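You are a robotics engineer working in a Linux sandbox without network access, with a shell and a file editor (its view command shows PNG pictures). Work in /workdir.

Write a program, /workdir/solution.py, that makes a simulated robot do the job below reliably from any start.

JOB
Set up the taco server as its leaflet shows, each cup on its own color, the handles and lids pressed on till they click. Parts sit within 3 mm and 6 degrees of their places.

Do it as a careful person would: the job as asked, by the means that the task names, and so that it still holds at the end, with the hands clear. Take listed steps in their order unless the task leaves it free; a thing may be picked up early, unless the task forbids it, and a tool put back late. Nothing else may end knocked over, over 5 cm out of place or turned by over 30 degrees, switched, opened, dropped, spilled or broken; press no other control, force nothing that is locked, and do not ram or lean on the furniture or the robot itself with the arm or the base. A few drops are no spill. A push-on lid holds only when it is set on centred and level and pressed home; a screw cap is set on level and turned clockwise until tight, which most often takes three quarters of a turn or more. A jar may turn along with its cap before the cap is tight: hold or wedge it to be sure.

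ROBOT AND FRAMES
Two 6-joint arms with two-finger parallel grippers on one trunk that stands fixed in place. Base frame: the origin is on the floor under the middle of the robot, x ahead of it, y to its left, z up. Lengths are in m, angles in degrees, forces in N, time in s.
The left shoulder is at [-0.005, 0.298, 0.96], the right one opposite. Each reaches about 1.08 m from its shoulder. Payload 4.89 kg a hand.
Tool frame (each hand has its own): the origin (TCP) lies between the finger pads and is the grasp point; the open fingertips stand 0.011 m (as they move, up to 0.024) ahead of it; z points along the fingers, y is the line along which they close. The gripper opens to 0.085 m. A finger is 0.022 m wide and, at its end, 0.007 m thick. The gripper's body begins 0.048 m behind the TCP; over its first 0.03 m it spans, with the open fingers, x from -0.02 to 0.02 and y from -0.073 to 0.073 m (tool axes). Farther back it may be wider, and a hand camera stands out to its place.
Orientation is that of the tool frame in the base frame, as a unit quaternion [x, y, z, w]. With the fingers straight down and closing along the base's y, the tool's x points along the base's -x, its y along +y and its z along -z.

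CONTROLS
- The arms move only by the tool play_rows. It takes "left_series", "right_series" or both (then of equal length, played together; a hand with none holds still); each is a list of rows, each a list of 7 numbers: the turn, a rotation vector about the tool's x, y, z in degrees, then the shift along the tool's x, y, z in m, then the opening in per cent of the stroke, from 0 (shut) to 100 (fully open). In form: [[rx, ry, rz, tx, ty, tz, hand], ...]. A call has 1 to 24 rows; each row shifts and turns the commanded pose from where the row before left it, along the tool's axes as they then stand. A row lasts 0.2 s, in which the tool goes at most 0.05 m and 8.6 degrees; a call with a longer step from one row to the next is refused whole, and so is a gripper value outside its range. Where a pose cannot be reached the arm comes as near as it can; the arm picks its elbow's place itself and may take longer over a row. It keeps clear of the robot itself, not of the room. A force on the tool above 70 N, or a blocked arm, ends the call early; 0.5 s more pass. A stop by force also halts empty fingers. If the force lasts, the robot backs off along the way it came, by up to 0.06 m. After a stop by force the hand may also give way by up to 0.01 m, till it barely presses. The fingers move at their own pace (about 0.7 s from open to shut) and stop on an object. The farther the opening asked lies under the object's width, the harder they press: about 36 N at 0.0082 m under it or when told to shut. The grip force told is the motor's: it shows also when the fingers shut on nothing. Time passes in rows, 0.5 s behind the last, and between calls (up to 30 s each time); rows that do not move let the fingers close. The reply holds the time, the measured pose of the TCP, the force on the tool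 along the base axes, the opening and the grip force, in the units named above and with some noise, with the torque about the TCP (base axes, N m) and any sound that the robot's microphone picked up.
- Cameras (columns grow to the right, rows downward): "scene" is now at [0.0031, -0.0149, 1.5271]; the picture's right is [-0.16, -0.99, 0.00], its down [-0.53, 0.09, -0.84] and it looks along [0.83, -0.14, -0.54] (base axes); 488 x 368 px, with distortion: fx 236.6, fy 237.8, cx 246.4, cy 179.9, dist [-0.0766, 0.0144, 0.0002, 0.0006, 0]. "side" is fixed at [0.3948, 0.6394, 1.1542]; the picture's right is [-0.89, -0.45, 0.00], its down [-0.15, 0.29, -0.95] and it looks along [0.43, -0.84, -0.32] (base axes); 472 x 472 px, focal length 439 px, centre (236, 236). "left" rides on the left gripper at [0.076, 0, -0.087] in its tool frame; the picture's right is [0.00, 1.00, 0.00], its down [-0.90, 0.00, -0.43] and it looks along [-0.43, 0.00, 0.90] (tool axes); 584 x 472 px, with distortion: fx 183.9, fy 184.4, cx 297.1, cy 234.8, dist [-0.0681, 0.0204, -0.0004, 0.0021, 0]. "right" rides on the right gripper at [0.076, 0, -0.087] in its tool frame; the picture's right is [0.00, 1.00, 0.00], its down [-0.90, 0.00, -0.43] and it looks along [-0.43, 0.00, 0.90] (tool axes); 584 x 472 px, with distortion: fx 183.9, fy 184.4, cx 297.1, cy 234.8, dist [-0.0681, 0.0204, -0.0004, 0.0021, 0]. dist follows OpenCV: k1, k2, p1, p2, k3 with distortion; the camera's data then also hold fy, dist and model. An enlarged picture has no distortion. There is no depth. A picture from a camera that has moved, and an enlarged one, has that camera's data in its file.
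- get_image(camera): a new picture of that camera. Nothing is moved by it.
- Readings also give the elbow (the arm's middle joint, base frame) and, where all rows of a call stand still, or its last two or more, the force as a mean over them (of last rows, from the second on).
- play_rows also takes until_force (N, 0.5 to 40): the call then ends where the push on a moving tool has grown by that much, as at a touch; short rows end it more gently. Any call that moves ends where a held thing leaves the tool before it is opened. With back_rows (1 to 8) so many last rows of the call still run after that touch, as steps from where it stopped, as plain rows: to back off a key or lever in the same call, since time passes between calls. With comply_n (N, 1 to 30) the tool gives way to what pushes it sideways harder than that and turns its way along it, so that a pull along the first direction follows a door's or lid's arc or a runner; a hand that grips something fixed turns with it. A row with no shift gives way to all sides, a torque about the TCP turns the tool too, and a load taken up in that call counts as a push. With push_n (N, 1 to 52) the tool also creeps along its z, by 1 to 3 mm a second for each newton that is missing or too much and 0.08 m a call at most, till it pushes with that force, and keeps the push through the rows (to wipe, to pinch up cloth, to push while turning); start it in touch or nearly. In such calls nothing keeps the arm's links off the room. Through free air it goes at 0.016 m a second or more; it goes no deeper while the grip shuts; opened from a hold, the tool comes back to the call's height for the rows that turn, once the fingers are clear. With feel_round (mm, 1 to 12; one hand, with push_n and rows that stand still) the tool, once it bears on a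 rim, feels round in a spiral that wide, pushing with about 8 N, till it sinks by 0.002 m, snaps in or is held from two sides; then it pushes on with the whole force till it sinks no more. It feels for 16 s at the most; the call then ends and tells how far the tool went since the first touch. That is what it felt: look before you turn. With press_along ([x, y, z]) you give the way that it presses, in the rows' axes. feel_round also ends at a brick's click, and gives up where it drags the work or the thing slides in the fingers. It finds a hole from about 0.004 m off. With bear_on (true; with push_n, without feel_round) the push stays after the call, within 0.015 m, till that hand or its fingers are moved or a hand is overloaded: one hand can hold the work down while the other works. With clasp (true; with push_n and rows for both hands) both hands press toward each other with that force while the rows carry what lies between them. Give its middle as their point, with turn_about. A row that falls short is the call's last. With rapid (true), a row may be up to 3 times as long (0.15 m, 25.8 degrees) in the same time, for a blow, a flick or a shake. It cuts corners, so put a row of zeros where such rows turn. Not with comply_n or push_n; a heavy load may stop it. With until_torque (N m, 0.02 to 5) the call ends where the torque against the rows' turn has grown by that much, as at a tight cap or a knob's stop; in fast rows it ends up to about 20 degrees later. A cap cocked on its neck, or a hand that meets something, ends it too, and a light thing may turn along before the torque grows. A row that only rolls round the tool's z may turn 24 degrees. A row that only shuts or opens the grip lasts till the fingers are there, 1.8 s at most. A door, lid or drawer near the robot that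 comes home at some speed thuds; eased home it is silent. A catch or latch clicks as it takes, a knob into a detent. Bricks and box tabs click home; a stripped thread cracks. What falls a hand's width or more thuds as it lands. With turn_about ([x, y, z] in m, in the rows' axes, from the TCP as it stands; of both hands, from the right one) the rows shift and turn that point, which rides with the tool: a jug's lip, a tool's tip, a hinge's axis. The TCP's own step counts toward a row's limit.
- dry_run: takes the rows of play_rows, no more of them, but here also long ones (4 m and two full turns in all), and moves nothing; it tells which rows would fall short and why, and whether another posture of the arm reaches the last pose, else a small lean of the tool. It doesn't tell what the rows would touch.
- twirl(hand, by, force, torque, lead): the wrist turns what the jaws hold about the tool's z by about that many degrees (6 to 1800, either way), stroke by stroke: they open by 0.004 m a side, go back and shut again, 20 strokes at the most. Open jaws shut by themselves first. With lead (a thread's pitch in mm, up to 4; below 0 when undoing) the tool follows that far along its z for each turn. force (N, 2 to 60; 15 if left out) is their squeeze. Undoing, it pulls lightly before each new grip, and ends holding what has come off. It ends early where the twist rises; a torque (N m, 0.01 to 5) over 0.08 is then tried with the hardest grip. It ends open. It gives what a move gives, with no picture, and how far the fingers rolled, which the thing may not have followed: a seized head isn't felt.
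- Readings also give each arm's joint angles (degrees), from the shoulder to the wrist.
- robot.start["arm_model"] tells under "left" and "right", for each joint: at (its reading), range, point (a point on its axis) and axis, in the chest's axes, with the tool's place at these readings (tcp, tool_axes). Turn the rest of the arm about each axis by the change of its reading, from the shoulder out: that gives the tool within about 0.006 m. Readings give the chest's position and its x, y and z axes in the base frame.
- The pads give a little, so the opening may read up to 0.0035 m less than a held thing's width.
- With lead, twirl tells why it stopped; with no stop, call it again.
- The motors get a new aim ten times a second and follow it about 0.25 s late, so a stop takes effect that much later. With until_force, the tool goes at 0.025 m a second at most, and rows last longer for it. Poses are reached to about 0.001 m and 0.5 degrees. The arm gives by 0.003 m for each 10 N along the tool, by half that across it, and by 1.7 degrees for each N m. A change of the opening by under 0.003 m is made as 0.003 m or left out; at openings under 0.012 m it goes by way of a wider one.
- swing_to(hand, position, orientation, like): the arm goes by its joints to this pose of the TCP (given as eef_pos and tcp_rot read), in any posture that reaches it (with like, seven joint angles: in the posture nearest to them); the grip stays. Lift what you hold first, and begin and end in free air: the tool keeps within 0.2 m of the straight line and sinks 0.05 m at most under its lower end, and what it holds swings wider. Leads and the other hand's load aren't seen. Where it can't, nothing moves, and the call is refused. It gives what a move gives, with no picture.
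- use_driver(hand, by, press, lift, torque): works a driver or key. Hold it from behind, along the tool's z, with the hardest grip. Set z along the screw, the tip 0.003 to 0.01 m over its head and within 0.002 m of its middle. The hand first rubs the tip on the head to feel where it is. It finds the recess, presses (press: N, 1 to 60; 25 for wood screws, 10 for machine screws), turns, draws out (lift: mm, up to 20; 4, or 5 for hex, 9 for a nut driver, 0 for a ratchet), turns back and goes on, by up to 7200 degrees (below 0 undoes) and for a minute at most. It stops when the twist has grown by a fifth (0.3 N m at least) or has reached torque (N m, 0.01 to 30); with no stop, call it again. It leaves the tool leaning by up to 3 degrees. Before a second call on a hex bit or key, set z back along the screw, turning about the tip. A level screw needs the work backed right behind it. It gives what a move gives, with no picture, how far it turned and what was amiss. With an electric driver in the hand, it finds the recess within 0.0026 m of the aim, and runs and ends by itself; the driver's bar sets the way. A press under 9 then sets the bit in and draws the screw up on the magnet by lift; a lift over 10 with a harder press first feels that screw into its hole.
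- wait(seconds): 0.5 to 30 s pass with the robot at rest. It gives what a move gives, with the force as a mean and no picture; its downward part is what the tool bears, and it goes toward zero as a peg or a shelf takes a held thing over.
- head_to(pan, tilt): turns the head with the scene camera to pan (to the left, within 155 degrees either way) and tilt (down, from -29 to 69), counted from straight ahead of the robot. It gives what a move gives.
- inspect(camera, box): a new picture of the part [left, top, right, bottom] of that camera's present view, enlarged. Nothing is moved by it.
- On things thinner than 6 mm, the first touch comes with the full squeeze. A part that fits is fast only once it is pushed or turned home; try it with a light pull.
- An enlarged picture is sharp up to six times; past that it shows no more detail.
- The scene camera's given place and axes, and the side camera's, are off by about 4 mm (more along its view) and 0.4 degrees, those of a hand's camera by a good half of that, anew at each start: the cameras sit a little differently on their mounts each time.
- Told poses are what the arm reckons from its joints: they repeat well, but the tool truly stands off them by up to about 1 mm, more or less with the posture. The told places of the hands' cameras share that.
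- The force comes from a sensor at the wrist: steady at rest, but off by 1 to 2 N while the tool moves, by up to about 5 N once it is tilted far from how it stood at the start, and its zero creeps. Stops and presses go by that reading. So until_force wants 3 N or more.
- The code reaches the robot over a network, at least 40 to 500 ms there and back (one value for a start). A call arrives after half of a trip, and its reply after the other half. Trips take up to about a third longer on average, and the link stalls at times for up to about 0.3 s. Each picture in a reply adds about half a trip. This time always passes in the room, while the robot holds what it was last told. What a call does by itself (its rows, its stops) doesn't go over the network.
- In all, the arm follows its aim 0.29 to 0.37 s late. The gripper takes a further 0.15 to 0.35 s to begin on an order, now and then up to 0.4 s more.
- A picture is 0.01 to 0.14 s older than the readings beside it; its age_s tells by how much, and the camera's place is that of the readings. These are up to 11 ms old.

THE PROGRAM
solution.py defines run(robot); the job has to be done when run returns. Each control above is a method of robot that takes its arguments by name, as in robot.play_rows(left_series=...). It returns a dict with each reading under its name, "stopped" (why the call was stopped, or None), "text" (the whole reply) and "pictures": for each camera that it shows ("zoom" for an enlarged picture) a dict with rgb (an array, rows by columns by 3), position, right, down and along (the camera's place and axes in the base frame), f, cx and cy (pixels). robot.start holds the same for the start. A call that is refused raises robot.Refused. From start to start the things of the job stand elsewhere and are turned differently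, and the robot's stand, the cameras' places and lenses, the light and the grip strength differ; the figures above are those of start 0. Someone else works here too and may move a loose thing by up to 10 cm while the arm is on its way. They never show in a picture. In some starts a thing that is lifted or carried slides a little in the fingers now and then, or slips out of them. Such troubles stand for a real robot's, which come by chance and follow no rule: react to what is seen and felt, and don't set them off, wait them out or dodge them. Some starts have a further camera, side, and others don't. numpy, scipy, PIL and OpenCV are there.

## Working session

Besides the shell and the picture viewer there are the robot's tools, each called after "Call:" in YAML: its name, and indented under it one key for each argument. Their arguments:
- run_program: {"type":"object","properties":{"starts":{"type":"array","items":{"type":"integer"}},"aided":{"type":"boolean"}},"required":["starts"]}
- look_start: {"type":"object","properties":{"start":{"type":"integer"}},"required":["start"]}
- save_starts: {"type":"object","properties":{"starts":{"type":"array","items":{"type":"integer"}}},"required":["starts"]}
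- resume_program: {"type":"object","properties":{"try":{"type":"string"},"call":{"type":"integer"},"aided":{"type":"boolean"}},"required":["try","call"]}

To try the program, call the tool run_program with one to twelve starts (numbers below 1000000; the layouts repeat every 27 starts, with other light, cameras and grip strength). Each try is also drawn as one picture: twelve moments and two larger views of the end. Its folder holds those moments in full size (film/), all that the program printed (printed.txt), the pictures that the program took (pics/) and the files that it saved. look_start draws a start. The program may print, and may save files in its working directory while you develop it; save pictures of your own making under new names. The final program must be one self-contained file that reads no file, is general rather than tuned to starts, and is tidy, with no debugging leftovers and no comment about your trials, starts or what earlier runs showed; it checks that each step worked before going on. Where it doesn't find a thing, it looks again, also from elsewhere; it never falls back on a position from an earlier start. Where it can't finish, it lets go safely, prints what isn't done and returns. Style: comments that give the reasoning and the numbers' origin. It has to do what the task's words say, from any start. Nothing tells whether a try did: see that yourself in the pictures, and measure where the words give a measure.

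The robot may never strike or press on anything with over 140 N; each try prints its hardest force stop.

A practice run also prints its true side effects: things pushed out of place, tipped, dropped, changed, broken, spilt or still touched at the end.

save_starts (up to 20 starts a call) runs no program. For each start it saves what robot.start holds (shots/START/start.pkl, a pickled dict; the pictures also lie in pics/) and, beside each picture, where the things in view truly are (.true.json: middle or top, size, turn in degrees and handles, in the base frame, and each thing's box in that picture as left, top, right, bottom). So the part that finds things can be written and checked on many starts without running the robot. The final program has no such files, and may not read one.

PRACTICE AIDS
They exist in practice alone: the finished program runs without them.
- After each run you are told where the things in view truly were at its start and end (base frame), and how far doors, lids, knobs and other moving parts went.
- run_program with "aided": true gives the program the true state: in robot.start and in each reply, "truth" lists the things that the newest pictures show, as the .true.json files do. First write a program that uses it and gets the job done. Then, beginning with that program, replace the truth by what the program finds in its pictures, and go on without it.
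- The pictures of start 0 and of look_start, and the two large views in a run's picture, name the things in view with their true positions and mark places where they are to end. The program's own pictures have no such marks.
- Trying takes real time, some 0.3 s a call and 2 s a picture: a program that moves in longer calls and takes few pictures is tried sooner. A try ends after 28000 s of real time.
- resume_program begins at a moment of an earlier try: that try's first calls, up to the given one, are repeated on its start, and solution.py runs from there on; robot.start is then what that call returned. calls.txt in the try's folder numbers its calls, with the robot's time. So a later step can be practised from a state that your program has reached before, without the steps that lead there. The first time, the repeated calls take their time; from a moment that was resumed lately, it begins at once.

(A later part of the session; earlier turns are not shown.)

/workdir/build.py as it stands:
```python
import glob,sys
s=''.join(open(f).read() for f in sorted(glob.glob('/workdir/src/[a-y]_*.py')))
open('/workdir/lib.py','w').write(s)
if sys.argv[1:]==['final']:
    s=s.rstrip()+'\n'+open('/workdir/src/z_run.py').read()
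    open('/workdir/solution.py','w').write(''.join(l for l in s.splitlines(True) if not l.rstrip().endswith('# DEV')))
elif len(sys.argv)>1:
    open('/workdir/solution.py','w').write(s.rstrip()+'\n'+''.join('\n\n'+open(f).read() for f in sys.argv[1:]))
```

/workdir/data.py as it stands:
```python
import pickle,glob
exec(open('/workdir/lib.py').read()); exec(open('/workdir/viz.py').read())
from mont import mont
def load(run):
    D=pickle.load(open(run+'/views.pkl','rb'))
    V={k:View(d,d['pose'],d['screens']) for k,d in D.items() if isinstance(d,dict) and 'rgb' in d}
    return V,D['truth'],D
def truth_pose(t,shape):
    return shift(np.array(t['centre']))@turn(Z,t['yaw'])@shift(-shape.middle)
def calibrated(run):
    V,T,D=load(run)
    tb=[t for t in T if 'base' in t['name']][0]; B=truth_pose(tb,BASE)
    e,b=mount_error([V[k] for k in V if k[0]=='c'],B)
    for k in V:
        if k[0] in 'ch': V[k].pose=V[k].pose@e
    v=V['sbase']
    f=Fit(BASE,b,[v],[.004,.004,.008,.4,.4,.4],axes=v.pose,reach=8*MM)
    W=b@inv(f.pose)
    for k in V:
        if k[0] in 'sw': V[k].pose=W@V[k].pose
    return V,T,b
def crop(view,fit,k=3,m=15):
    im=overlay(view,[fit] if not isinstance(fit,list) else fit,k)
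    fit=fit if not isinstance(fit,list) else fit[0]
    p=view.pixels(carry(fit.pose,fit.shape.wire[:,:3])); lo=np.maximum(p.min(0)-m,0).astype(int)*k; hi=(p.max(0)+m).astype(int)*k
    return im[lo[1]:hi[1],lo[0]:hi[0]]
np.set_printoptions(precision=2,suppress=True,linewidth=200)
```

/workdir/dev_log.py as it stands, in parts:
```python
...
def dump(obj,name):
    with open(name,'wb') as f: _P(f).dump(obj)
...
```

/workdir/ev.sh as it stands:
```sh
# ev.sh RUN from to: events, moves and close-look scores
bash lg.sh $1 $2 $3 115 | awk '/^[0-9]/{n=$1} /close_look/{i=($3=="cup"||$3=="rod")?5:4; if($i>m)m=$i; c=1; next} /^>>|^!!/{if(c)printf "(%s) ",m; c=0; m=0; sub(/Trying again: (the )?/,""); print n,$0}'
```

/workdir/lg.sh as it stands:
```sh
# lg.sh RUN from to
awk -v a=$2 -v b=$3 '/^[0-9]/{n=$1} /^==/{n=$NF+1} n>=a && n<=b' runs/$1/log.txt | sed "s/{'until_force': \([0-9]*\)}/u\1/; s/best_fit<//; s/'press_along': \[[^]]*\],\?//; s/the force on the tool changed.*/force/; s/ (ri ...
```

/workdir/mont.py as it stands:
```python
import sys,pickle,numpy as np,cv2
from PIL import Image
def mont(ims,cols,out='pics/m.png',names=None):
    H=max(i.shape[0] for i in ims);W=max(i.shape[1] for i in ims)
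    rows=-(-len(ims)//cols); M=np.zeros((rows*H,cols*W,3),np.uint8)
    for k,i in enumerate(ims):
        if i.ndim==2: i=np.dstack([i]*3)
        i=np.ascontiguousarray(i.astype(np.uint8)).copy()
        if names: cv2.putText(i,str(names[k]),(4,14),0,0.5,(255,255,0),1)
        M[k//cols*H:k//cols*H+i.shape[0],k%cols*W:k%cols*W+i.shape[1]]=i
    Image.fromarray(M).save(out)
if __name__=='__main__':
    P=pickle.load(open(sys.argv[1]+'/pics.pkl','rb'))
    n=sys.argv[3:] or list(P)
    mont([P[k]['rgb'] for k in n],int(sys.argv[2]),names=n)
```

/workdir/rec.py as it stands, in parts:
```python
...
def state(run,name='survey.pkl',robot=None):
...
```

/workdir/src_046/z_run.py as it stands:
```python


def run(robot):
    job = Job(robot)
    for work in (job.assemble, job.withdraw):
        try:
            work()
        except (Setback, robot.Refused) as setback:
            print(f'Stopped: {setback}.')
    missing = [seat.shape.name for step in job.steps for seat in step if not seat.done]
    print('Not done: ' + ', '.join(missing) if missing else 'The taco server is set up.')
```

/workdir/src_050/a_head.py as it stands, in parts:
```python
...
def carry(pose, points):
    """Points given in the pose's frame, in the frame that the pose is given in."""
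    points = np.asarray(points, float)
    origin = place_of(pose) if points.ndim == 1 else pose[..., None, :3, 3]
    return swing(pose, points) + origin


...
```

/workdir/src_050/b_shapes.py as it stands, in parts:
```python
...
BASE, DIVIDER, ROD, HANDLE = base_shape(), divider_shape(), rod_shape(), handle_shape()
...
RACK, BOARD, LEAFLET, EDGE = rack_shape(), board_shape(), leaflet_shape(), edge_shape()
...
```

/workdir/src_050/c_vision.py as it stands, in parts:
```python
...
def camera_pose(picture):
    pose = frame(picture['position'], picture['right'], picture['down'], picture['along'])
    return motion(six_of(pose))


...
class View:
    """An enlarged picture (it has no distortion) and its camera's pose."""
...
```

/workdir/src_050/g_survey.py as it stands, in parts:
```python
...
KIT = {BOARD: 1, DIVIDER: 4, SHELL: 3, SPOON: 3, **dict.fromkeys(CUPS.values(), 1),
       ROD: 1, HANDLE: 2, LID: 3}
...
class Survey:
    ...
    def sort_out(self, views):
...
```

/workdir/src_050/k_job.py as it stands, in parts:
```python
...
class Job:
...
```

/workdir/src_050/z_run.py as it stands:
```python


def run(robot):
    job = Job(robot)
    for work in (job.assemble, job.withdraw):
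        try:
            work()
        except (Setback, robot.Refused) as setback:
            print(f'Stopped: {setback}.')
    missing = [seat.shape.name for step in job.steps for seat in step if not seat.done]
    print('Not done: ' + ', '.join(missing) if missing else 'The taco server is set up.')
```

Call:
run_program:
  starts: [20,21,22,23]
  aided: false

```text
start 20: the program ran to its end; ended at 1124 s after 532 calls; force stops 0; side effects: none; picture: runs/050_start20/film.png
truly, at the start (base frame, m): taco server base middle [0.717, -0.319, 0.75], turned 82.0 degrees; rack divider middle [0.701, 0.034, 0.77], turned -97.0 degrees; rack divider middle [0.696, -0.002, 0.77], turned -97.0 degrees; rack divider middle [0.691, -0.037, 0.77], turned -97.0 degrees; rack divider middle [0.687, -0.073, 0.77], turned -97.0 degrees; taco shell middle [0.881, 0.047, 0.775], turned -71.0 degrees; taco shell middle [0.898, -0.004, 0.775], turned -71.0 degrees; taco shell middle [0.915, -0.055, 0.775], turned -71.0 degrees; tie rod middle [0.884, -0.329, 0.766], turned 177.0 degrees; guacamole cup middle [0.736, -0.561, 0.759], turned 179.0 degrees; dip spoon middle [0.921, -0.391, 0.79], turned -93.0 degrees; salsa cup middle [0.835, -0.693, 0.759], turned -19.0 degrees; dip spoon middle [0.92, -0.426, 0.79], turned -93.0 degrees; sour cream cup middle [0.84, -0.549, 0.759], turned 29.0 degrees; dip spoon middle [0.918, -0.46, 0.79], turned -93.0 degrees; carrying handle middle [0.929, -0.216, 0.771], turned -3.0 degrees
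truly, at the end (base frame, m): taco server base middle [0.716, -0.321, 0.75], turned 82.0 degrees; rack divider middle [0.699, -0.431, 0.776], turned 82.0 degrees; rack divider middle [0.706, -0.388, 0.776], turned 82.0 degrees; rack divider middle [0.713, -0.345, 0.776], turned 82.0 degrees; rack divider middle [0.719, -0.301, 0.776], turned 82.0 degrees; taco shell middle [0.702, -0.41, 0.787], turned -98.0 degrees; taco shell middle [0.715, -0.322, 0.787], turned -98.0 degrees; taco shell middle [0.709, -0.366, 0.787], turned -98.0 degrees; tie rod middle [0.642, -0.352, 0.785], turned -9.0 degrees; guacamole cup middle [0.664, -0.236, 0.77], turned -144.0 degrees; dip spoon middle [0.797, -0.212, 0.791], turned 81.0 degrees; salsa cup middle [0.728, -0.246, 0.77], turned 50.0 degrees; dip spoon middle [0.733, -0.202, 0.791], turned 82.0 degrees; sour cream cup middle [0.791, -0.255, 0.77], turned 54.0 degrees; dip spoon middle [0.671, -0.193, 0.791], turned 82.0 degrees; carrying handle middle [0.694, -0.467, 0.774], turned -98.0 degrees
Trying again: the handle is not where it was.
Trying again: stopped in row 4 (right hand): the held thing left the tool; the commanded pose is now the measured one.
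The taco server is set up.

start 21: the program ran to its end; ended at 993 s after 483 calls; force stops 0; side effects: none; picture: runs/050_start21/film.png
truly, at the start (base frame, m): taco server base middle [0.753, -0.273, 0.75], turned -91.0 degrees; rack divider middle [0.725, 0.043, 0.77], turned -96.0 degrees; rack divider middle [0.721, 0.007, 0.77], turned -96.0 degrees; rack divider middle [0.717, -0.029, 0.77], turned -96.0 degrees; rack divider middle [0.713, -0.065, 0.77], turned -96.0 degrees; taco shell middle [0.937, 0.104, 0.767], turned 42.0 degrees; taco shell middle [0.881, 0.011, 0.775], turned -93.0 degrees; taco shell middle [0.878, -0.043, 0.775], turned -93.0 degrees; tie rod middle [0.906, -0.28, 0.766], turned -176.0 degrees; guacamole cup middle [0.794, -0.516, 0.759], turned 101.0 degrees; dip spoon middle [0.951, -0.337, 0.79], turned -86.0 degrees; salsa cup middle [0.917, -0.494, 0.759], turned -119.0 degrees; dip spoon middle [0.953, -0.372, 0.79], turned -86.0 degrees; sour cream cup middle [0.813, -0.651, 0.759], turned -16.0 degrees; dip spoon middle [0.955, -0.406, 0.79], turned -86.0 degrees; carrying handle middle [0.939, -0.162, 0.771], turned 4.0 degrees
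truly, at the end (base frame, m): taco server base middle [0.753, -0.273, 0.75], turned -91.0 degrees; rack divider middle [0.753, -0.293, 0.776], turned -91.0 degrees; rack divider middle [0.753, -0.249, 0.776], turned -91.0 degrees; rack divider middle [0.754, -0.205, 0.776], turned -91.0 degrees; rack divider middle [0.755, -0.161, 0.776], turned -91.0 degrees; taco shell middle [0.754, -0.182, 0.787], turned 89.0 degrees; taco shell middle [0.753, -0.27, 0.787], turned -91.0 degrees; taco shell middle [0.754, -0.227, 0.787], turned -91.0 degrees; tie rod middle [0.823, -0.232, 0.785], turned 179.0 degrees; guacamole cup middle [0.816, -0.35, 0.77], turned 143.0 degrees; dip spoon middle [0.751, -0.393, 0.791], turned -91.0 degrees; salsa cup middle [0.753, -0.349, 0.77], turned -115.0 degrees; dip spoon middle [0.815, -0.394, 0.791], turned -91.0 degrees; sour cream cup middle [0.689, -0.348, 0.77], turned 39.0 degrees; dip spoon middle [0.688, -0.392, 0.791], turned -91.0 degrees; carrying handle middle [0.756, -0.125, 0.774], turned -91.0 degrees
Trying again: stopped in row 5 (right hand): the held thing left the tool; the commanded pose is now the measured one.
The taco server is set up.

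start 22: the program ran to its end; ended at 1337 s after 654 calls; force stops 0; side effects: none; picture: runs/050_start22/film.png
truly, at the start (base frame, m): taco server base middle [0.746, -0.31, 0.75], turned -91.0 degrees; rack divider middle [0.725, 0.002, 0.77], turned -90.0 degrees; rack divider middle [0.725, -0.034, 0.77], turned -90.0 degrees; rack divider middle [0.726, -0.07, 0.77], turned -90.0 degrees; rack divider middle [0.726, -0.106, 0.77], turned -90.0 degrees; taco shell middle [0.784, 0.056, 0.767], turned 92.0 degrees; taco shell middle [0.892, -0.055, 0.775], turned -90.0 degrees; taco shell middle [0.892, -0.109, 0.775], turned -90.0 degrees; tie rod middle [0.908, -0.34, 0.766], turned -180.0 degrees; guacamole cup middle [0.687, -0.632, 0.759], turned -132.0 degrees; dip spoon middle [0.948, -0.4, 0.79], turned -90.0 degrees; salsa cup middle [0.831, -0.558, 0.759], turned -86.0 degrees; dip spoon middle [0.948, -0.435, 0.79], turned -90.0 degrees; sour cream cup middle [0.696, -0.541, 0.759], turned 94.0 degrees; dip spoon middle [0.948, -0.47, 0.79], turned -90.0 degrees; carrying handle middle [0.959, -0.535, 0.747], turned -112.0 degrees
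truly, at the end (base frame, m): taco server base middle [0.742, -0.309, 0.75], turned -90.0 degrees; rack divider middle [0.742, -0.329, 0.776], turned -90.0 degrees; rack divider middle [0.742, -0.285, 0.776], turned -90.0 degrees; rack divider middle [0.742, -0.241, 0.776], turned -90.0 degrees; rack divider middle [0.742, -0.197, 0.776], turned -90.0 degrees; taco shell middle [0.742, -0.263, 0.787], turned 90.0 degrees; taco shell middle [0.742, -0.218, 0.787], turned -90.0 degrees; taco shell middle [0.742, -0.307, 0.787], turned -90.0 degrees; tie rod middle [0.811, -0.267, 0.785], turned -180.0 degrees; guacamole cup middle [0.807, -0.385, 0.77], turned -141.0 degrees; dip spoon middle [0.679, -0.429, 0.791], turned -90.0 degrees; salsa cup middle [0.743, -0.386, 0.77], turned -84.0 degrees; dip spoon middle [0.742, -0.429, 0.791], turned -90.0 degrees; sour cream cup middle [0.679, -0.385, 0.77], turned 111.0 degrees; dip spoon middle [0.807, -0.43, 0.791], turned -90.0 degrees; carrying handle middle [0.743, -0.457, 0.774], turned -90.0 degrees
Trying again: the divider does not sit right.
Trying again: the divider did not come along.
Trying again: stopped in row 8 (right hand): the held thing left the tool; the commanded pose is now the measured one.
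Trying again: the jaws missed the handle.
Trying again: the white cup does not sit right.
The taco server is set up.

start 23: the program ran to its end; ended at 1762 s after 613 calls; force stops 0; side effects: none; picture: runs/050_start23/film.png
truly, at the start (base frame, m): taco server base middle [0.76, -0.368, 0.75], turned -95.0 degrees; rack divider middle [0.74, -0.01, 0.77], turned -99.0 degrees; rack divider middle [0.735, -0.045, 0.77], turned -99.0 degrees; rack divider middle [0.729, -0.081, 0.77], turned -99.0 degrees; rack divider middle [0.724, -0.117, 0.77], turned -99.0 degrees; taco shell middle [0.922, 0.023, 0.767], turned -87.0 degrees; taco shell middle [0.892, -0.105, 0.775], turned -90.0 degrees; taco shell middle [0.892, -0.159, 0.775], turned -90.0 degrees; tie rod middle [0.908, -0.39, 0.766], turned -180.0 degrees; guacamole cup middle [0.692, -0.783, 0.759], turned -130.0 degrees; dip spoon middle [0.948, -0.45, 0.79], turned -90.0 degrees; salsa cup middle [0.96, -0.648, 0.759], turned 84.0 degrees; dip spoon middle [0.948, -0.485, 0.79], turned -90.0 degrees; sour cream cup middle [0.841, -0.744, 0.759], turned 124.0 degrees; dip spoon middle [0.948, -0.52, 0.79], turned -90.0 degrees; carrying handle middle [0.999, -0.221, 0.765], turned 162.0 degrees
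truly, at the end (base frame, m): taco server base middle [0.751, -0.37, 0.75], turned -95.0 degrees; rack divider middle [0.76, -0.259, 0.776], turned -95.0 degrees; rack divider middle [0.757, -0.303, 0.776], turned -95.0 degrees; rack divider middle [0.749, -0.39, 0.776], turned -95.0 degrees; rack divider middle [0.753, -0.346, 0.776], turned -95.0 degrees; taco shell middle [0.922, 0.023, 0.767], turned -87.0 degrees; taco shell middle [0.892, -0.105, 0.775], turned -90.0 degrees; taco shell middle [0.892, -0.159, 0.775], turned -90.0 degrees; tie rod middle [0.908, -0.39, 0.766], turned -180.0 degrees; guacamole cup middle [0.692, -0.783, 0.759], turned -130.0 degrees; dip spoon middle [0.948, -0.45, 0.79], turned -90.0 degrees; salsa cup middle [0.96, -0.648, 0.759], turned 84.0 degrees; dip spoon middle [0.948, -0.485, 0.79], turned -90.0 degrees; sour cream cup middle [0.841, -0.744, 0.759], turned 124.0 degrees; dip spoon middle [0.948, -0.52, 0.79], turned -90.0 degrees; carrying handle middle [0.999, -0.221, 0.765], turned 162.0 degrees
Trying again: no tie rod is in sight and in reach.
Trying again: no tie rod is in sight and in reach.
Trying again: no tie rod is in sight and in reach.
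Trying again: no tie rod is in sight and in reach.
Trying again: no tie rod is in sight and in reach.
Trying again: the fallen tie rod is not in sight.
Trying again: no tie rod is in sight and in reach.
Trying again: the fallen tie rod is not in sight.
Trying again: no tie rod is in sight and in reach.
Trying again: the fallen tie rod is not in sight.
Stopped: a step cannot be finished.
Not done: tie rod, handle, handle, white cup, red cup, green cup, lid, lid, lid, spoon, spoon, spoon, shell, shell, shell
```

View /workdir/runs/050_start23/film.png

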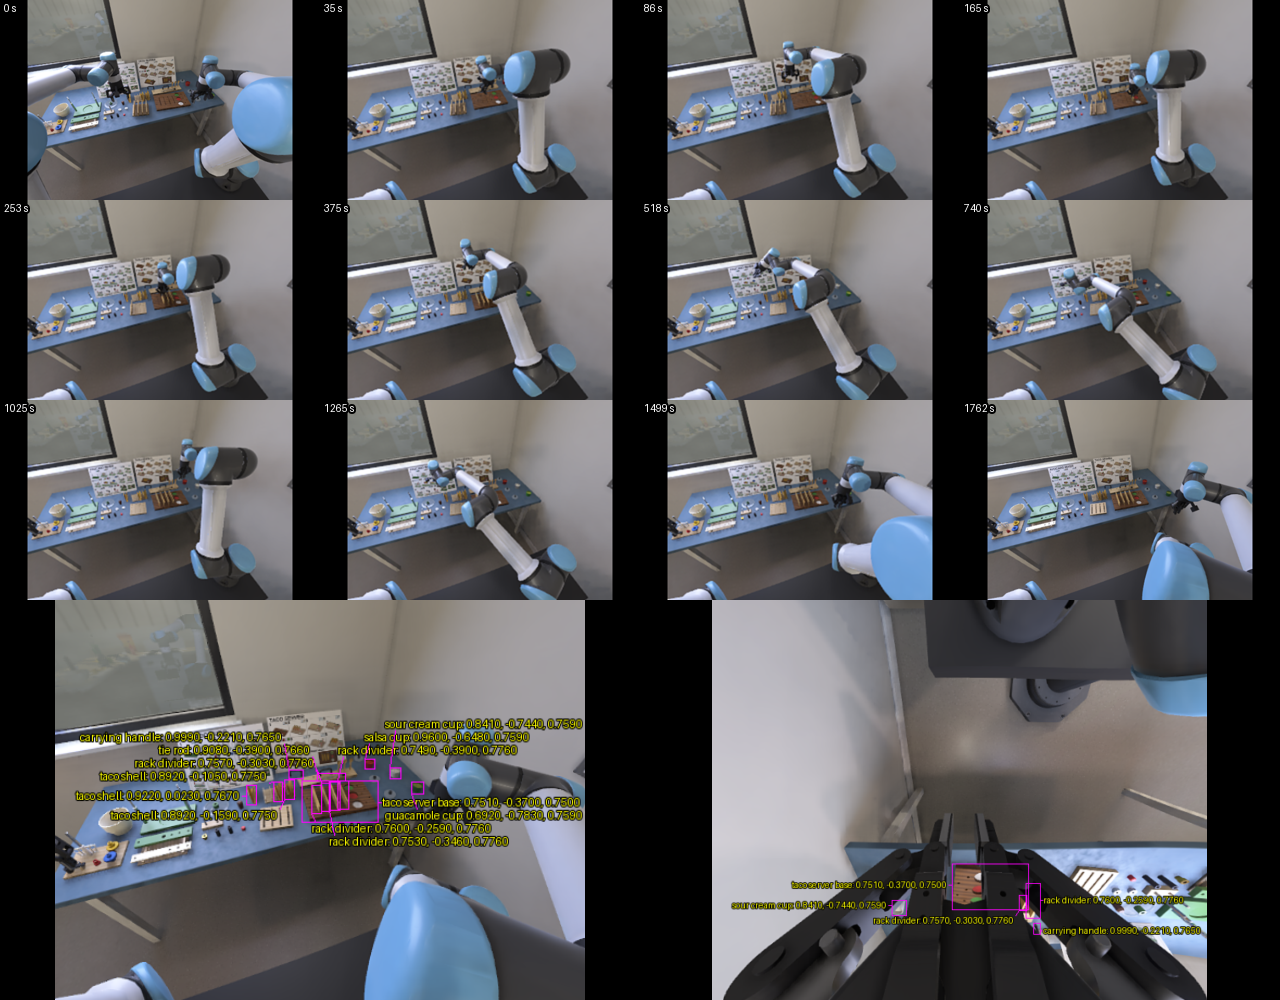

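```bash
cd /workdir; cat dev_job.py; ls runs/050_start23/pics | wc -l; sed -n 40,60p runs/050_start23/calls.txt | cut -c1-150
```

```text
import traceback
RESUME=None
def run(robot):
    robot=Counted(robot); record(robot)
    import builtins,re
    def pr(*a,**k):
        if 'file' in k: builtins.print(*a,**k)
        else:
            s=re.sub(r'Trying again: |the \w+ arm did not get there: |; the commanded pose is now the measured one|stopped in row \d+ \(\w+ hand\): |\bthe ','',' '.join(map(str,a)))
            builtins.print(robot.n,s,end=' | '); dump(job,'job%d.pkl'%robot.n); builtins.print('!!',*a,file=robot.log)
    globals()['print']=pr
    inst=Job.install
    def install(job,seat,*a):
        print('==',seat.shape.name,robot.n,file=robot.log); return inst(job,seat,*a)
    Job.install=install
    ch=Job.choose
    def choose(job,seat,parts):
        dump(job,'job%d.pkl'%robot.n); t=time.time(); part,tr=ch(job,seat,parts); room=job.room; g=tr.goal
        where='push' if not tr.grip.width else 'seat' if room.is_on_base(place_of(g)) else 'edge' if carry(inv(room.front),carry(g,part.shape.middle))[0]<.01 else 'table'
        print('>> %s tilt %.0f at'%(part.shape.name,angle_between(part.pose[:3,2],Z)),part.middle,'%s(%s w%.0f t%.0f>%.0f c%.0f) %.0fs'%(where,tr.arm.side[0],tr.grip.width*1e3,angle_between((part.pose@tr.grip.pose)[:3,2],-Z),angle_between((g@tr.grip.pose)[:3,2],-Z),tr.cost,time.time()-t),file=robot.log)
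        return part,tr
    Job.choose=choose
    if RESUME:
        job=undump(RESUME[0],robot); job.rig.robot=robot; robot.n=RESUME[1]; ts=Survey.take_stock; Survey.begin=lambda s:0
        def skip(s): Survey.take_stock=ts
        Survey.take_stock=skip; job.due=[]; job.rig.note(robot.start)
        for p in job.room.parts: p.berths=getattr(p,"berths",[])
        for st in job.steps:
            for q in st: q.failed_grips=getattr(q,'failed_grips',[]); q.setbacks=min(q.setbacks,1)
    else: job=Job(robot)
    if 'inject' in globals(): inject(job,robot)
    try:
        for work in (job.assemble, job.withdraw):
            try: work()
            except Setback as setback: pr('Stopped:',setback)
        pr([seat.shape.name for step in job.steps for seat in step if not seat.done][:1] or 'ALL DONE')
    except Exception: pr(traceback.format_exc()[-700:])
    finally: keep()
630
40 86.2 s inspect
41 90.2 s play_rows
42 90.5 s inspect
43 96.6 s play_rows
44 101.5 s play_rows
45 101.8 s inspect
46 107.8 s play_rows
47 110.8 s play_rows
48 111.0 s inspect
49 144.9 s play_rows
50 145.2 s inspect
51 150.0 s play_rows
52 150.3 s inspect
53 152.4 s play_rows
54 155.6 s play_rows
55 157.3 s play_rows
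56 159.2 s play_rows
57 164.9 s play_rows
58 165.2 s inspect
59 165.7 s inspect
60 167.7 s play_rows
```

```bash
cd /workdir; cat > dev_short.py <<'E'
Job.PATIENCE=1
E
python3 build.py dev_log.py dev_short.py dev_job.py
```

```text
(no output)
```

Call:
run_program:
  starts: [23]
  aided: true

```text
start 23: the program ran to its end; ended at 953 s after 442 calls; force stops 0; side effects: none; picture: runs/051_start23/film.png
truly, at the start (base frame, m): taco server base middle [0.76, -0.368, 0.75], turned -95.0 degrees; rack divider middle [0.74, -0.01, 0.77], turned -99.0 degrees; rack divider middle [0.735, -0.045, 0.77], turned -99.0 degrees; rack divider middle [0.729, -0.081, 0.77], turned -99.0 degrees; rack divider middle [0.724, -0.117, 0.77], turned -99.0 degrees; taco shell middle [0.922, 0.023, 0.767], turned -87.0 degrees; taco shell middle [0.892, -0.105, 0.775], turned -90.0 degrees; taco shell middle [0.892, -0.159, 0.775], turned -90.0 degrees; tie rod middle [0.908, -0.39, 0.766], turned -180.0 degrees; guacamole cup middle [0.692, -0.783, 0.759], turned -130.0 degrees; dip spoon middle [0.948, -0.45, 0.79], turned -90.0 degrees; salsa cup middle [0.96, -0.648, 0.759], turned 84.0 degrees; dip spoon middle [0.948, -0.485, 0.79], turned -90.0 degrees; sour cream cup middle [0.841, -0.744, 0.759], turned 124.0 degrees; dip spoon middle [0.948, -0.52, 0.79], turned -90.0 degrees; carrying handle middle [0.999, -0.221, 0.765], turned 162.0 degrees
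truly, at the end (base frame, m): taco server base middle [0.758, -0.37, 0.75], turned -94.0 degrees; rack divider middle [0.76, -0.346, 0.776], turned -95.0 degrees; rack divider middle [0.756, -0.389, 0.776], turned -94.0 degrees; rack divider middle [0.763, -0.302, 0.776], turned -94.0 degrees; rack divider middle [0.766, -0.258, 0.776], turned -95.0 degrees; taco shell middle [0.763, -0.324, 0.787], turned -94.0 degrees; taco shell middle [0.758, -0.368, 0.787], turned -95.0 degrees; taco shell middle [0.892, -0.159, 0.775], turned -90.0 degrees; tie rod middle [0.83, -0.333, 0.785], turned 176.0 degrees; guacamole cup middle [0.816, -0.451, 0.77], turned -63.0 degrees; dip spoon middle [0.812, -0.495, 0.791], turned -96.0 degrees; salsa cup middle [0.752, -0.446, 0.77], turned 99.0 degrees; dip spoon middle [0.748, -0.49, 0.791], turned -95.0 degrees; sour cream cup middle [0.688, -0.441, 0.77], turned 145.0 degrees; dip spoon middle [0.684, -0.484, 0.791], turned -95.0 degrees; carrying handle middle [0.769, -0.222, 0.774], turned 86.0 degrees
349 shell is not where it was. | 441 Stopped: a step cannot be finished | 442 ['shell'] |
```

```bash
cd /workdir; bash ev.sh 051_start23 0 200 | cut -c1-140; grep "tie rod" runs/051_start23/log.txt | head -12 | cut -c1-140; awk '{if (p && $2-p>12) print; p=$2}' runs/050_start23/calls.txt | head -20; ls runs/051_start23/*.pkl | head -30 | xargs -n1 basename | tr '\n' ' '
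```

```text
45 >> divider tilt 0 at [ .735 -.045 .77 ] seat(r w6 t0>0 c4) 0s
47 >> divider tilt 0 at [ .735 -.045 .769] seat(r w6 t0>0 c1) 0s
61 >> divider tilt 1 at [ .74 -.009 .77 ] seat(r w6 t1>0 c3) 0s
64 >> divider tilt 1 at [ .74 -.009 .77 ] seat(r w6 t1>0 c1) 0s
79 >> divider tilt 0 at [ .73 -.081 .77 ] seat(r w6 t0>0 c1) 0s
82 >> divider tilt 0 at [ .729 -.081 .769] seat(r w6 t0>0 c1) 0s
96 >> divider tilt 1 at [ .724 -.116 .77 ] seat(r w6 t1>0 c1) 0s
99 >> divider tilt 2 at [ .724 -.116 .77 ] seat(r w6 t2>0 c1) 0s
117 >> tie rod tilt 0 at [ .908 -.39 .766] seat(r w6 t36>36 c45) 0s
143 >> handle tilt 0 at [ .998 -.221 .766] seat(r w10 t17>17 c14) 0s
165 >> handle tilt 0 at [ .948 -.375 .771] seat(r w10 t0>0 c3) 0s
187 >> white cup tilt 0 at [ .84 -.745 .758] seat(r w54 t11>11 c4) 1s
   fit tie rod free_fit<find 0.44 [75, 72, 65, 39, 71, 65, 70, 30] [-0.   0.   0.   0.   0.1 -0. ]
   fit tie rod free_fit<find 0.44 [75, 72, 65, 39, 73, 65, 70, 32] [ 0.   0.  -0.1 -0.   0.1  0.1]
   fit tie rod free_fit<find 0.33 [75, 64, 74] [ 1.4  1.2  0.2  0.  -0.2  0.7]
   fit tie rod free_fit<find 0.39 [40, 30, 54, 25] [ 1.5 -0.5  0.1 -0.  -0.1 -0.7]
   fit tie rod free_fit<find 0.34 [65, 67, 66] [ 0.1  0.5  0.1  0.  -0.1  0.3]
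   fit tie rod free_fit<find 0.35 [68, 57, 67] [-0.3 -3.5 -0.  -0.   0.  -1.7]
   fit tie rod free_fit<find 0.35 [58, 47, 58] [-0.1  1.4  0.2  0.  -0.2  0.6]
   fit tie rod free_fit<find 0.38 [75, 74] [ 0.5  0.1  0.2  0.  -0.3  0.1]
   fit tie rod free_fit<find 0.45 [36, 66, 29, 61] [-0.3 -0.1  0.1 -0.   0.  -0.2]
   fit tie rod free_fit<find 0.24 [0, 0, 5] [ 0.   0.1 -0.   0.   0.   0. ]
   fit tie rod free_fit<find 0.43 [43, 30, 46, 24] [-0.5  0.4 -0.   0.   0.2  0.2]
== tie rod 119
49 144.9 s play_rows
62 187.6 s play_rows
118 314.4 s play_rows
126 336.9 s play_rows
154 425.2 s play_rows
157 462.7 s play_rows
181 512.6 s play_rows
234 661.2 s play_rows
237 680.1 s play_rows
314 873.6 s play_rows
317 893.0 s play_rows
327 918.1 s play_rows
393 1083.3 s play_rows
396 1119.9 s play_rows
484 1386.0 s play_rows
487 1422.8 s play_rows
556 1592.9 s play_rows
559 1608.0 s play_rows
606 1745.3 s play_rows
job100.pkl job119.pkl job145.pkl job165.pkl job189.pkl job204.pkl job220.pkl job238.pkl job257.pkl job276.pkl job299.pkl job314.pkl job329.pkl job347.pkl job349.pkl job380.pkl job410.pkl job441.pkl job442.pkl job46.pkl job48.pkl job63.pkl job65.pkl job81.pkl job83.pkl job98.pkl rec.pkl views000.pkl views001.pkl views002.pkl 
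```

```bash
cd /workdir; cat src/d_search.py; ls runs/050_start23/pics | sed -n 1,12p; cat runs/050_start23/pics/*040*.json | head -c 700
```

```text
# --------------------------------------------------------------------------
# Finding parts in pictures
# --------------------------------------------------------------------------

def colour_share(colour, points, views):
    """For each of many sets of points, the share that has the colour where it is in sight."""
    right, seen = np.zeros((2, len(points)))
    middles = points.mean(1)
    for view in views:
        near = view.contains(view.pixels(middles))
        if near.any():
            shown, index = view.spot(carry(inv(view.pose), points[near].reshape(-1, 3)))
            seen[near] += shown.reshape(near.sum(), -1).mean(1)
            right[near] += (shown & view.colours[colour][index]).reshape(near.sum(), -1).mean(1)
    # What is barely in sight is not confirmed.
    return right / np.maximum(seen, 0.7 * min(len(views), 2))


def colour_match(shape, poses, views):
    """For each of many poses, how well the views confirm the part's colours, from 0 to 1."""
    match, upturned = np.ones(len(poses)), poses[:, 2, 2] < 0
    for colour, points in shape.patches.items():
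        for these, shown in ((~upturned, colour), (upturned, shape.upturned.get(colour, colour))):
            match[these] *= colour_share(shown, carry(poses[these], points), views)
    return match ** (1 / len(shape.patches))


def edge_match(shape, poses, views, tolerance, samples=60):
    """For each of many poses, the share of the wire model that lies near a matching edge."""
    wire = shape.wire[np.linspace(0, len(shape.wire) - 1, samples).astype(int)]
    hits, seen = np.zeros((2, len(poses)))
    middles = carry(poses, shape.middle)
    for view in views:
        near = view.contains(view.pixels(middles))
        if not near.any():
            continue
        points, side, facing = outline(wire, inv(view.pose) @ poses[near])
        shown, index = view.spot(points)
        shown &= facing
        sector = np.rint(heading(side) / 360 * View.DIRECTIONS).astype(int)
        rising, falling = [view.edge_distance[((sector + k) % View.DIRECTIONS, *index)]
                           for k in (0, View.DIRECTIONS // 2)]
        distance = np.minimum(np.where(wire[:, 14] > 0, 255, rising),
                              np.where(wire[:, 14] < 0, 255, falling))
        spread = np.maximum(tolerance * view.f / np.maximum(points[..., 2], 0.01), 1)
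        hits[near] += (shown * np.exp(-0.5 * (distance / spread) ** 2)).sum(-1)
        seen[near] += np.maximum(shown.sum(-1), 0.2 * samples)  # hiding the part bears out nothing
    return hits / (seen + 0.2 * samples)


def home_in(shape, poses, views, spread, axes=None, tries=400):
    """The best match near some poses, by ever narrower scatters round the best so far.

    spread holds six widths (three shifts, three turns) along the given axes.
    """
    chance = np.random.default_rng(0)
    axes = shift(carry(poses[0], shape.middle)) if axes is None else axes
    spread = np.asarray(spread, float)
    width = max(spread[:3].max(), np.radians(spread[3:].max()) * shape.radius)
    for share in (1, 0.6, 0.35, 0.2):
        scatter = axes @ motion(chance.normal(size=(tries, 6)) * spread * share) @ inv(axes)
        poses = np.concatenate([poses, scatter @ poses[chance.integers(len(poses), size=tries)]])
        match = edge_match(shape, poses, views, max(0.5 * width * share, 0.8 * MM))
        poses = poses[np.argsort(-match)[:tries // 40]]
    return poses[0]


def best_fit(shape, pose, views, spread, slack, screens, axes=None, lead=0.12):
    """Fit a part at the expected pose and, in case it has shifted, at the best match near it.

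    The latter always gains a little by chance, so its score has to have a lead.
    """
    for view in views:
        view.unblock()
        view.block(screens)
    expected = Fit(shape, pose, views, slack, axes, 1.5 * MM, screens)
    found = home_in(shape, pose[None], views, spread, axes)
    if shape.round_about is not None:  # no picture tells its turn about its own axis
        axis = np.eye(3)[shape.round_about]
        found = moved_to(turn_onto(swing(pose, axis), swing(found, axis)) @ pose, place_of(found))
    shifted = Fit(shape, found, views, np.maximum(spread, slack), axes, 1.5 * MM, screens, pose)
    return shifted if shifted.score > expected.score + lead else expected


def slid_home(shape, pose, views):
    """A long part's sides match wherever it lies along them: find where its ends match too."""
    length = np.eye(3)[np.argmax(np.diff(shape.bounds, axis=0)[0, :2])]
    poses = pose @ shift(span(0.5 * shape.radius, 0.5 * MM)[:, None] * length)
    return poses[np.argmax(edge_match(shape, poses, views, 1 * MM, len(shape.wire)))]


def distinct(poses, shape, count):
    """The first few of the poses, leaving out those close to an earlier one."""
    ends = carry(poses, corners_of([shape.bounds]) if shape.round_about != 2 else [shape.middle])
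    chosen, left = [], np.ones(len(poses), bool)
    while left.any() and len(chosen) < count:
        chosen.append(np.argmax(left))
        apart = norm(ends[:, :, None] - ends[chosen[-1]]).min(-1).max(-1)
        left &= apart > max(14 * MM, 0.2 * shape.radius)
    return poses[chosen]


def sunk_share(points, others, margin=-1 * MM):
    """For each set of points, the share that lies inside the boxes of other parts."""
    inside = np.zeros(points.shape[:-1], bool)
    for pose, boxes in others:
        local = carry(inv(pose), points.reshape(-1, 3)).reshape(points.shape)
        for low, high in boxes:
            inside |= ((local > low - margin) & (local < high + margin)).all(-1)
    return inside.mean(-1)


def ranked(shape, poses, views, tolerance, samples, kept):
    """So many of the poses as match best in colours and edges, the best first."""
    match = np.zeros(len(poses))
    for batch in np.array_split(np.arange(len(poses)), len(poses) // 10000 + 1):  # to save memory
        colours = colour_match(shape, poses[batch], views)
        batch, colours = batch[colours > 0.6], colours[colours > 0.6]
        match[batch] = colours * edge_match(shape, poses[batch], views, tolerance, samples)
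    return poses[np.argsort(-match)[:min(kept, np.count_nonzero(match))]]


def candidates(shape, rests, views, places, others, tolerance):
    """Poses in which the part may be resting at one of the places, the likeliest first."""
    yaws = np.arange(0, 360 / len(shape.alike) / len(shape.twins) if len(rests) == 1 else 360,
                     min(np.degrees(2.5 * tolerance / shape.radius), 20))
    yaws = yaws[:1] if shape.round_about == 2 and len(rests) == 1 else yaws
    colour, (anchor, *_) = next(iter(shape.patches.items()))
    poses = []
    for rest in rests:
        over = carry(rest, anchor)
        seeds = places + over * Z
        shown = shape.upturned.get(colour, colour) if rest[2, 2] < 0 else colour
        seeds = seeds[colour_share(shown, seeds[:, None], views) > 0.55]
        seeds = seeds[sunk_share(seeds[:, None], others) == 0]
        seeds = shift(np.random.default_rng(0).permutation(seeds)[:250000 // len(yaws)])
        poses.append((seeds[:, None] @ turn(Z, yaws) @ shift(-over) @ rest).reshape(-1, 4, 4))
    poses = np.concatenate(poses)
    for samples, kept in ((20, 3000), (70, 1000)):
        poses = ranked(shape, poses, views, tolerance, samples, kept)
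    return poses[sunk_share(carry(poses, shape.wire[::4, :3]), others) < 0.2]


def free_fit(shape, pose, views, screens, slack=(3 * MM, 3 * MM, 3 * MM, 6, 6, 6)):
    """Fit a part either way round. It counts for less without its colours, or if mostly hidden."""
    fit = max((Fit(shape, pose @ twin, views, slack, reach=2 * MM, screens=screens)
               for twin in shape.twins), key=lambda fit: fit.score)
    in_sight = np.any([trace.shown for trace in fit.traces], 0).mean()
    fit.score *= colour_match(shape, fit.pose[None], views)[0] * min(in_sight / 0.5, 1)
    return fit


def find(shape, views, places, count, known=(), hints=(), tumbled=False):
    """Fits of such parts but the known ones, at the places or as hinted, the clearest first."""
    others = [(part.pose, part.shape.solids) for part in known]
    tolerance = max(3 * MM, 0.03 * shape.radius)  # about half the step between the poses tried
    rests = shape.rests + shape.tumbles * tumbled
    poses = candidates(shape, rests, views, places, others, tolerance)
    poses = distinct(poses, shape, 2 * count + 8)
    spread = [tolerance, tolerance, 0, 0, 0, np.degrees(tolerance / shape.radius)]
    slack = [tolerance, tolerance, 0.3 * MM, 0.5, 0.5, 5]
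    fits = []
    for i, pose in enumerate([*hints, *poses]):
        near = [view for view in views if view.contains(view.pixels(carry(pose, shape.middle)))]
        pose = home_in(shape, pose[None], near, spread, tries=160) if i >= len(hints) else pose
        fit = Fit(shape, pose, near, slack, reach=0.6 * tolerance, screens=others)
        if fit.score < 0.2:
            continue
        fit = free_fit(shape, slid_home(shape, fit.pose, near), near, others, slack)
        fit.score *= 1.4 if i < len(hints) else 1
        fits.append(fit)
    found = []
    for fit in sorted(fits, key=lambda fit: -fit.score):
        taken = [(other.pose, [shape.bounds]) for other in (*known, *found) if other.shape is shape]
        if sunk_share(carry(fit.pose, shape.wire[:, :3]), taken, shape.elbow_room) < 0.25:
            found.append(fit)
    return found


def landings(shape, last, trail, floor, scatter, chance, count=200000):
    """Random poses in which a part may have landed that fell at the last pose or along its trail.

    Most often it stays upright or tips over one of its own axes, on the table or on the base.
    """
    def any_of(choices):
        return np.array(choices)[chance.integers(len(choices), size=count)]

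    tipped = last @ turn(any_of([X, Y, Y]), chance.normal(0, any_of([0, 60, 60, 60])))
    resting = turn(Z, chance.uniform(0, 360, count)) @ any_of(shape.rests + shape.tumbles)
    poses = np.where(any_of([0, 1])[:, None, None], tipped, resting)
    poses = turn(chance.normal(size=(count, 3)), any_of([3, 10, 40])) @ poses
    scatters = scatter * any_of([0.3, 1, 1])
    middles = carry(last, shape.middle) + chance.normal(0, scatters, (3, count)).T
    middles += any_of([0, 0, 0, 0, 0.25, 0.5, 0.75, 1])[:, None] * trail
    middles[:, 2] = floor + any_of([0] * 8 + [BASE_THICK] * 8 + [*range(0, 60, 5)]) * MM
    middles[:, 2] -= (poses[:, 2, :3] @ (shape.wire[::4, :3] - shape.middle).T).min(1)
    return moved_to(poses, middles - swing(poses, shape.middle))


def place_in_kind(kinds):
    """For each row, how many equal rows come before it."""
    counts = defaultdict(itertools.count)
    return np.array([next(counts[kind.tobytes()]) for kind in np.rint(kinds).astype(int)], int)


def find_anyhow(part, views, floor, scatter, screens, solids):
    """Fits of a part that has fallen, and may lie or lean in any way outside the solids.

    A crowd of poses breeds its best matches. Each kind of pose gets one place in it,
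    and each spot on the table a fifth of them at most, so that no false match takes over.
    """
    shape, chance = part.shape, np.random.default_rng(int(scatter / MM))
    poses = landings(shape, part.pose, part.trail, floor, scatter, chance)
    poses = np.concatenate([[part.pose, *part.berths], poses])
    half, axes = shape.bounds[1] - shape.middle, np.eye(3)
    spread = np.r_[[0.7] * 3, np.degrees(1 / norm(np.cross(axes, half)))]
    if shape.round_about is not None:
        axes = np.outer((1, -1), axes[shape.round_about])
    marks = shape.middle + half * axes
    for step, kept in zip(np.geomspace(6 * MM, 1 * MM, 8), np.geomspace(600, 40, 8).astype(int)):
        poses = ranked(shape, poses, views, step, 40, 5000)
        poses = poses[sunk_share(carry(poses, shape.wire[::2, :3]), solids, 1 * MM) < 0.4]
        poses = poses[place_in_kind(carry(poses, marks) / (2 * step)) == 0]
        best = poses[place_in_kind(carry(poses, shape.middle)[:, :2] / 0.04) < kept / 5][:kept]
        changes = motion(chance.normal(size=(30, kept, 6)) * spread * step)[:, :len(best)]
        offspring = best @ shift(shape.middle) @ changes @ shift(-shape.middle)
        poses = np.concatenate([best, *offspring])
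    finalists = [*best[:3], *distinct(best, shape, 8)]
    return [free_fit(shape, pose, views, screens) for pose in finalists]


000_left.json
000_left.png
000_right.json
000_right.png
000_scene.json
000_scene.png
000_side.json
000_side.png
005_scene.json
005_scene.png
006_zoom.json
006_zoom.pngcat: 'runs/050_start23/pics/*040*.json': No such file or directory
```

```bash
cd /workdir; cat runs/050_start23/pics/010_zoom.json | tr -d ' \n' | head -c 700; echo; ls runs/050_start23/pics | grep png | sed -n 5,75p | sed 's/_zoom.png//' | tr '\n' ' '; cat mock.py | head -50; sed -n 100,130p runs/050_start23/calls.txt | tr '\n' ';'
```

```text
{"position":[0.6246,-0.3608,0.9662],"right":[-0.0016,1.0,-0.0018],"down":[0.6392,0.0024,0.769],"along":[0.769,0.0001,-0.6392],"f":205.8,"cx":312.3,"cy":279.4,"age_s":0.03}
005_scene.png 006 007 010 012 015 019 021 024 026 029 030 031 032 033 034 035 036 039 041 045 048 051 053 057 062 065 067 075 076 083 084 086 089 096 097 099 100 106 107 109 112 119 120 126 127 130 132 139 140 147 148 150 151 154 155 156 157 158 159 160 161 162 164 166 170 172 174 176 180 182 from data import *
class Mock:
    Refused=ValueError
    def __init__(s,n=0):
        s.start=pickle.load(open(f'/workdir/shots/{n}/start.pkl','rb')); s.r={k:v for k,v in s.start.items() if k!='pictures'}; s.rows=0
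    def play_rows(s,**k):
        for side in ('left','right'):
            if side+'_series' in k:
                P=shift(s.r[side+'_eef_pos']); P[:3,:3]=Rotation.from_quat(s.r[side+'_tcp_rot']).as_matrix()
                for r in k[side+'_series']:
                    assert norm(r[:3])<=8.6 and norm(r[3:6])<=.05
                    P=P@motion(np.r_[r[3:6],r[:3]]); s.r[side+'_width']=r[6]/100*STROKE; s.rows+=1
                s.r[side+'_eef_pos']=P[:3,3]; s.r[side+'_tcp_rot']=Rotation.from_matrix(P[:3,:3]).as_quat()
        return dict(s.r,stopped=None)
100 261.0 s play_rows;101 262.7 s play_rows;102 264.8 s play_rows;103 265.1 s inspect;104 265.6 s inspect;105 270.7 s play_rows;106 271.0 s inspect;107 277.1 s play_rows;108 277.4 s inspect;109 279.5 s play_rows;110 282.6 s play_rows;111 284.3 s play_rows;112 286.2 s play_rows;113 291.8 s play_rows;114 292.1 s inspect;115 292.6 s inspect;116 294.5 s play_rows;117 296.5 s play_rows;118 314.4 s play_rows;119 316.4 s play_rows;120 318.5 s play_rows;121 318.8 s inspect;122 319.2 s inspect;123 322.9 s play_rows;124 323.2 s inspect;125 323.7 s inspect;126 336.9 s play_rows;127 337.2 s inspect;128 338.3 s inspect;129 338.8 s inspect;130 339.2 s inspect;
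```

```bash
cd /workdir; cat > t91.py <<'E'
from rec import *
import json
np.set_printoptions(precision=3,suppress=True)
job=state('051_start23','job46.pkl'); room=job.room; rig=job.rig
def load(n,cam):
    p='runs/050_start23/pics/%03d_zoom'%n
    d=json.load(open(p+'.json')); d['rgb']=cv2.imread(p+'.png')[...,::-1].copy()
    return View(d,camera_pose(d)@cam.error,[],cam.cast)
print([(p.shape.name,p.middle) for p in room.parts if p.shape in (BOARD,ROD)])
views=[load(n,rig.head) for n in range(29,37)]+[load(n,rig.arms[0].camera) for n in (39,41,45,48,51,53,57,62)]
f0=find
def find(shape,*a):
    r=f0(shape,*a); print(shape.name,[('%.2f'%f.score,carry(f.pose,shape.middle)) for f in r[:KIT[shape]+2]]); return r
job.survey.sort_out(views)
dump(job,'/tmp/j23.pkl')
E
python3 t91.py | sed 's/array//g'
```

```text
[('board', ([ 0.93 , -0.38 ,  0.753])), ('tie rod', ([ 0.908, -0.39 ,  0.766]))]
```

```bash
cd /workdir; sed -i 's/^f0=find/import rec as R; f0=find/; s/^job.survey.sort_out/R.find=find; job.survey.sort_out/' t91.py; python3 t91.py | sed 's/array//g'
```

```text
[('board', ([ 0.93 , -0.38 ,  0.753])), ('tie rod', ([ 0.908, -0.39 ,  0.766]))]
board [('0.62', ([ 0.93 , -0.38 ,  0.753])), ('0.17', ([ 0.809, -0.096,  0.753]))]
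divider [('0.75', ([ 0.724, -0.116,  0.77 ])), ('0.60', ([ 0.729, -0.081,  0.77 ])), ('0.59', ([ 0.74 , -0.009,  0.77 ])), ('0.58', ([ 0.735, -0.045,  0.77 ]))]
shell [('0.69', ([ 0.891, -0.159,  0.776])), ('0.61', ([0.922, 0.023, 0.767])), ('0.54', ([ 0.891, -0.105,  0.776]))]
spoon [('1.10', ([ 0.948, -0.521,  0.789])), ('1.09', ([ 0.947, -0.451,  0.789])), ('1.07', ([ 0.948, -0.486,  0.789])), ('0.41', ([ 0.896, -0.033,  0.744])), ('0.38', ([ 1.063, -0.431,  0.789]))]
white cup [('0.74', ([ 0.84 , -0.745,  0.758])), ('0.25', ([1.033, 0.204, 0.759])), ('0.19', ([1.036, 0.148, 0.759]))]
red cup [('0.50', ([ 0.959, -0.648,  0.758]))]
green cup [('0.56', ([ 0.691, -0.783,  0.758]))]
tie rod [('0.65', ([ 0.908, -0.39 ,  0.765])), ('0.34', ([ 1.062, -0.289,  0.746])), ('0.20', ([ 1.068, -0.165,  0.746]))]
handle [('1.13', ([ 0.948, -0.376,  0.771])), ('0.59', ([ 0.998, -0.221,  0.766])), ('0.20', ([ 0.859, -0.066,  0.746]))]
lid [('0.73', ([ 1.054, -0.628,  0.75 ])), ('0.69', ([ 0.705, -0.634,  0.75 ])), ('0.69', ([ 0.842, -0.62 ,  0.75 ]))]
```

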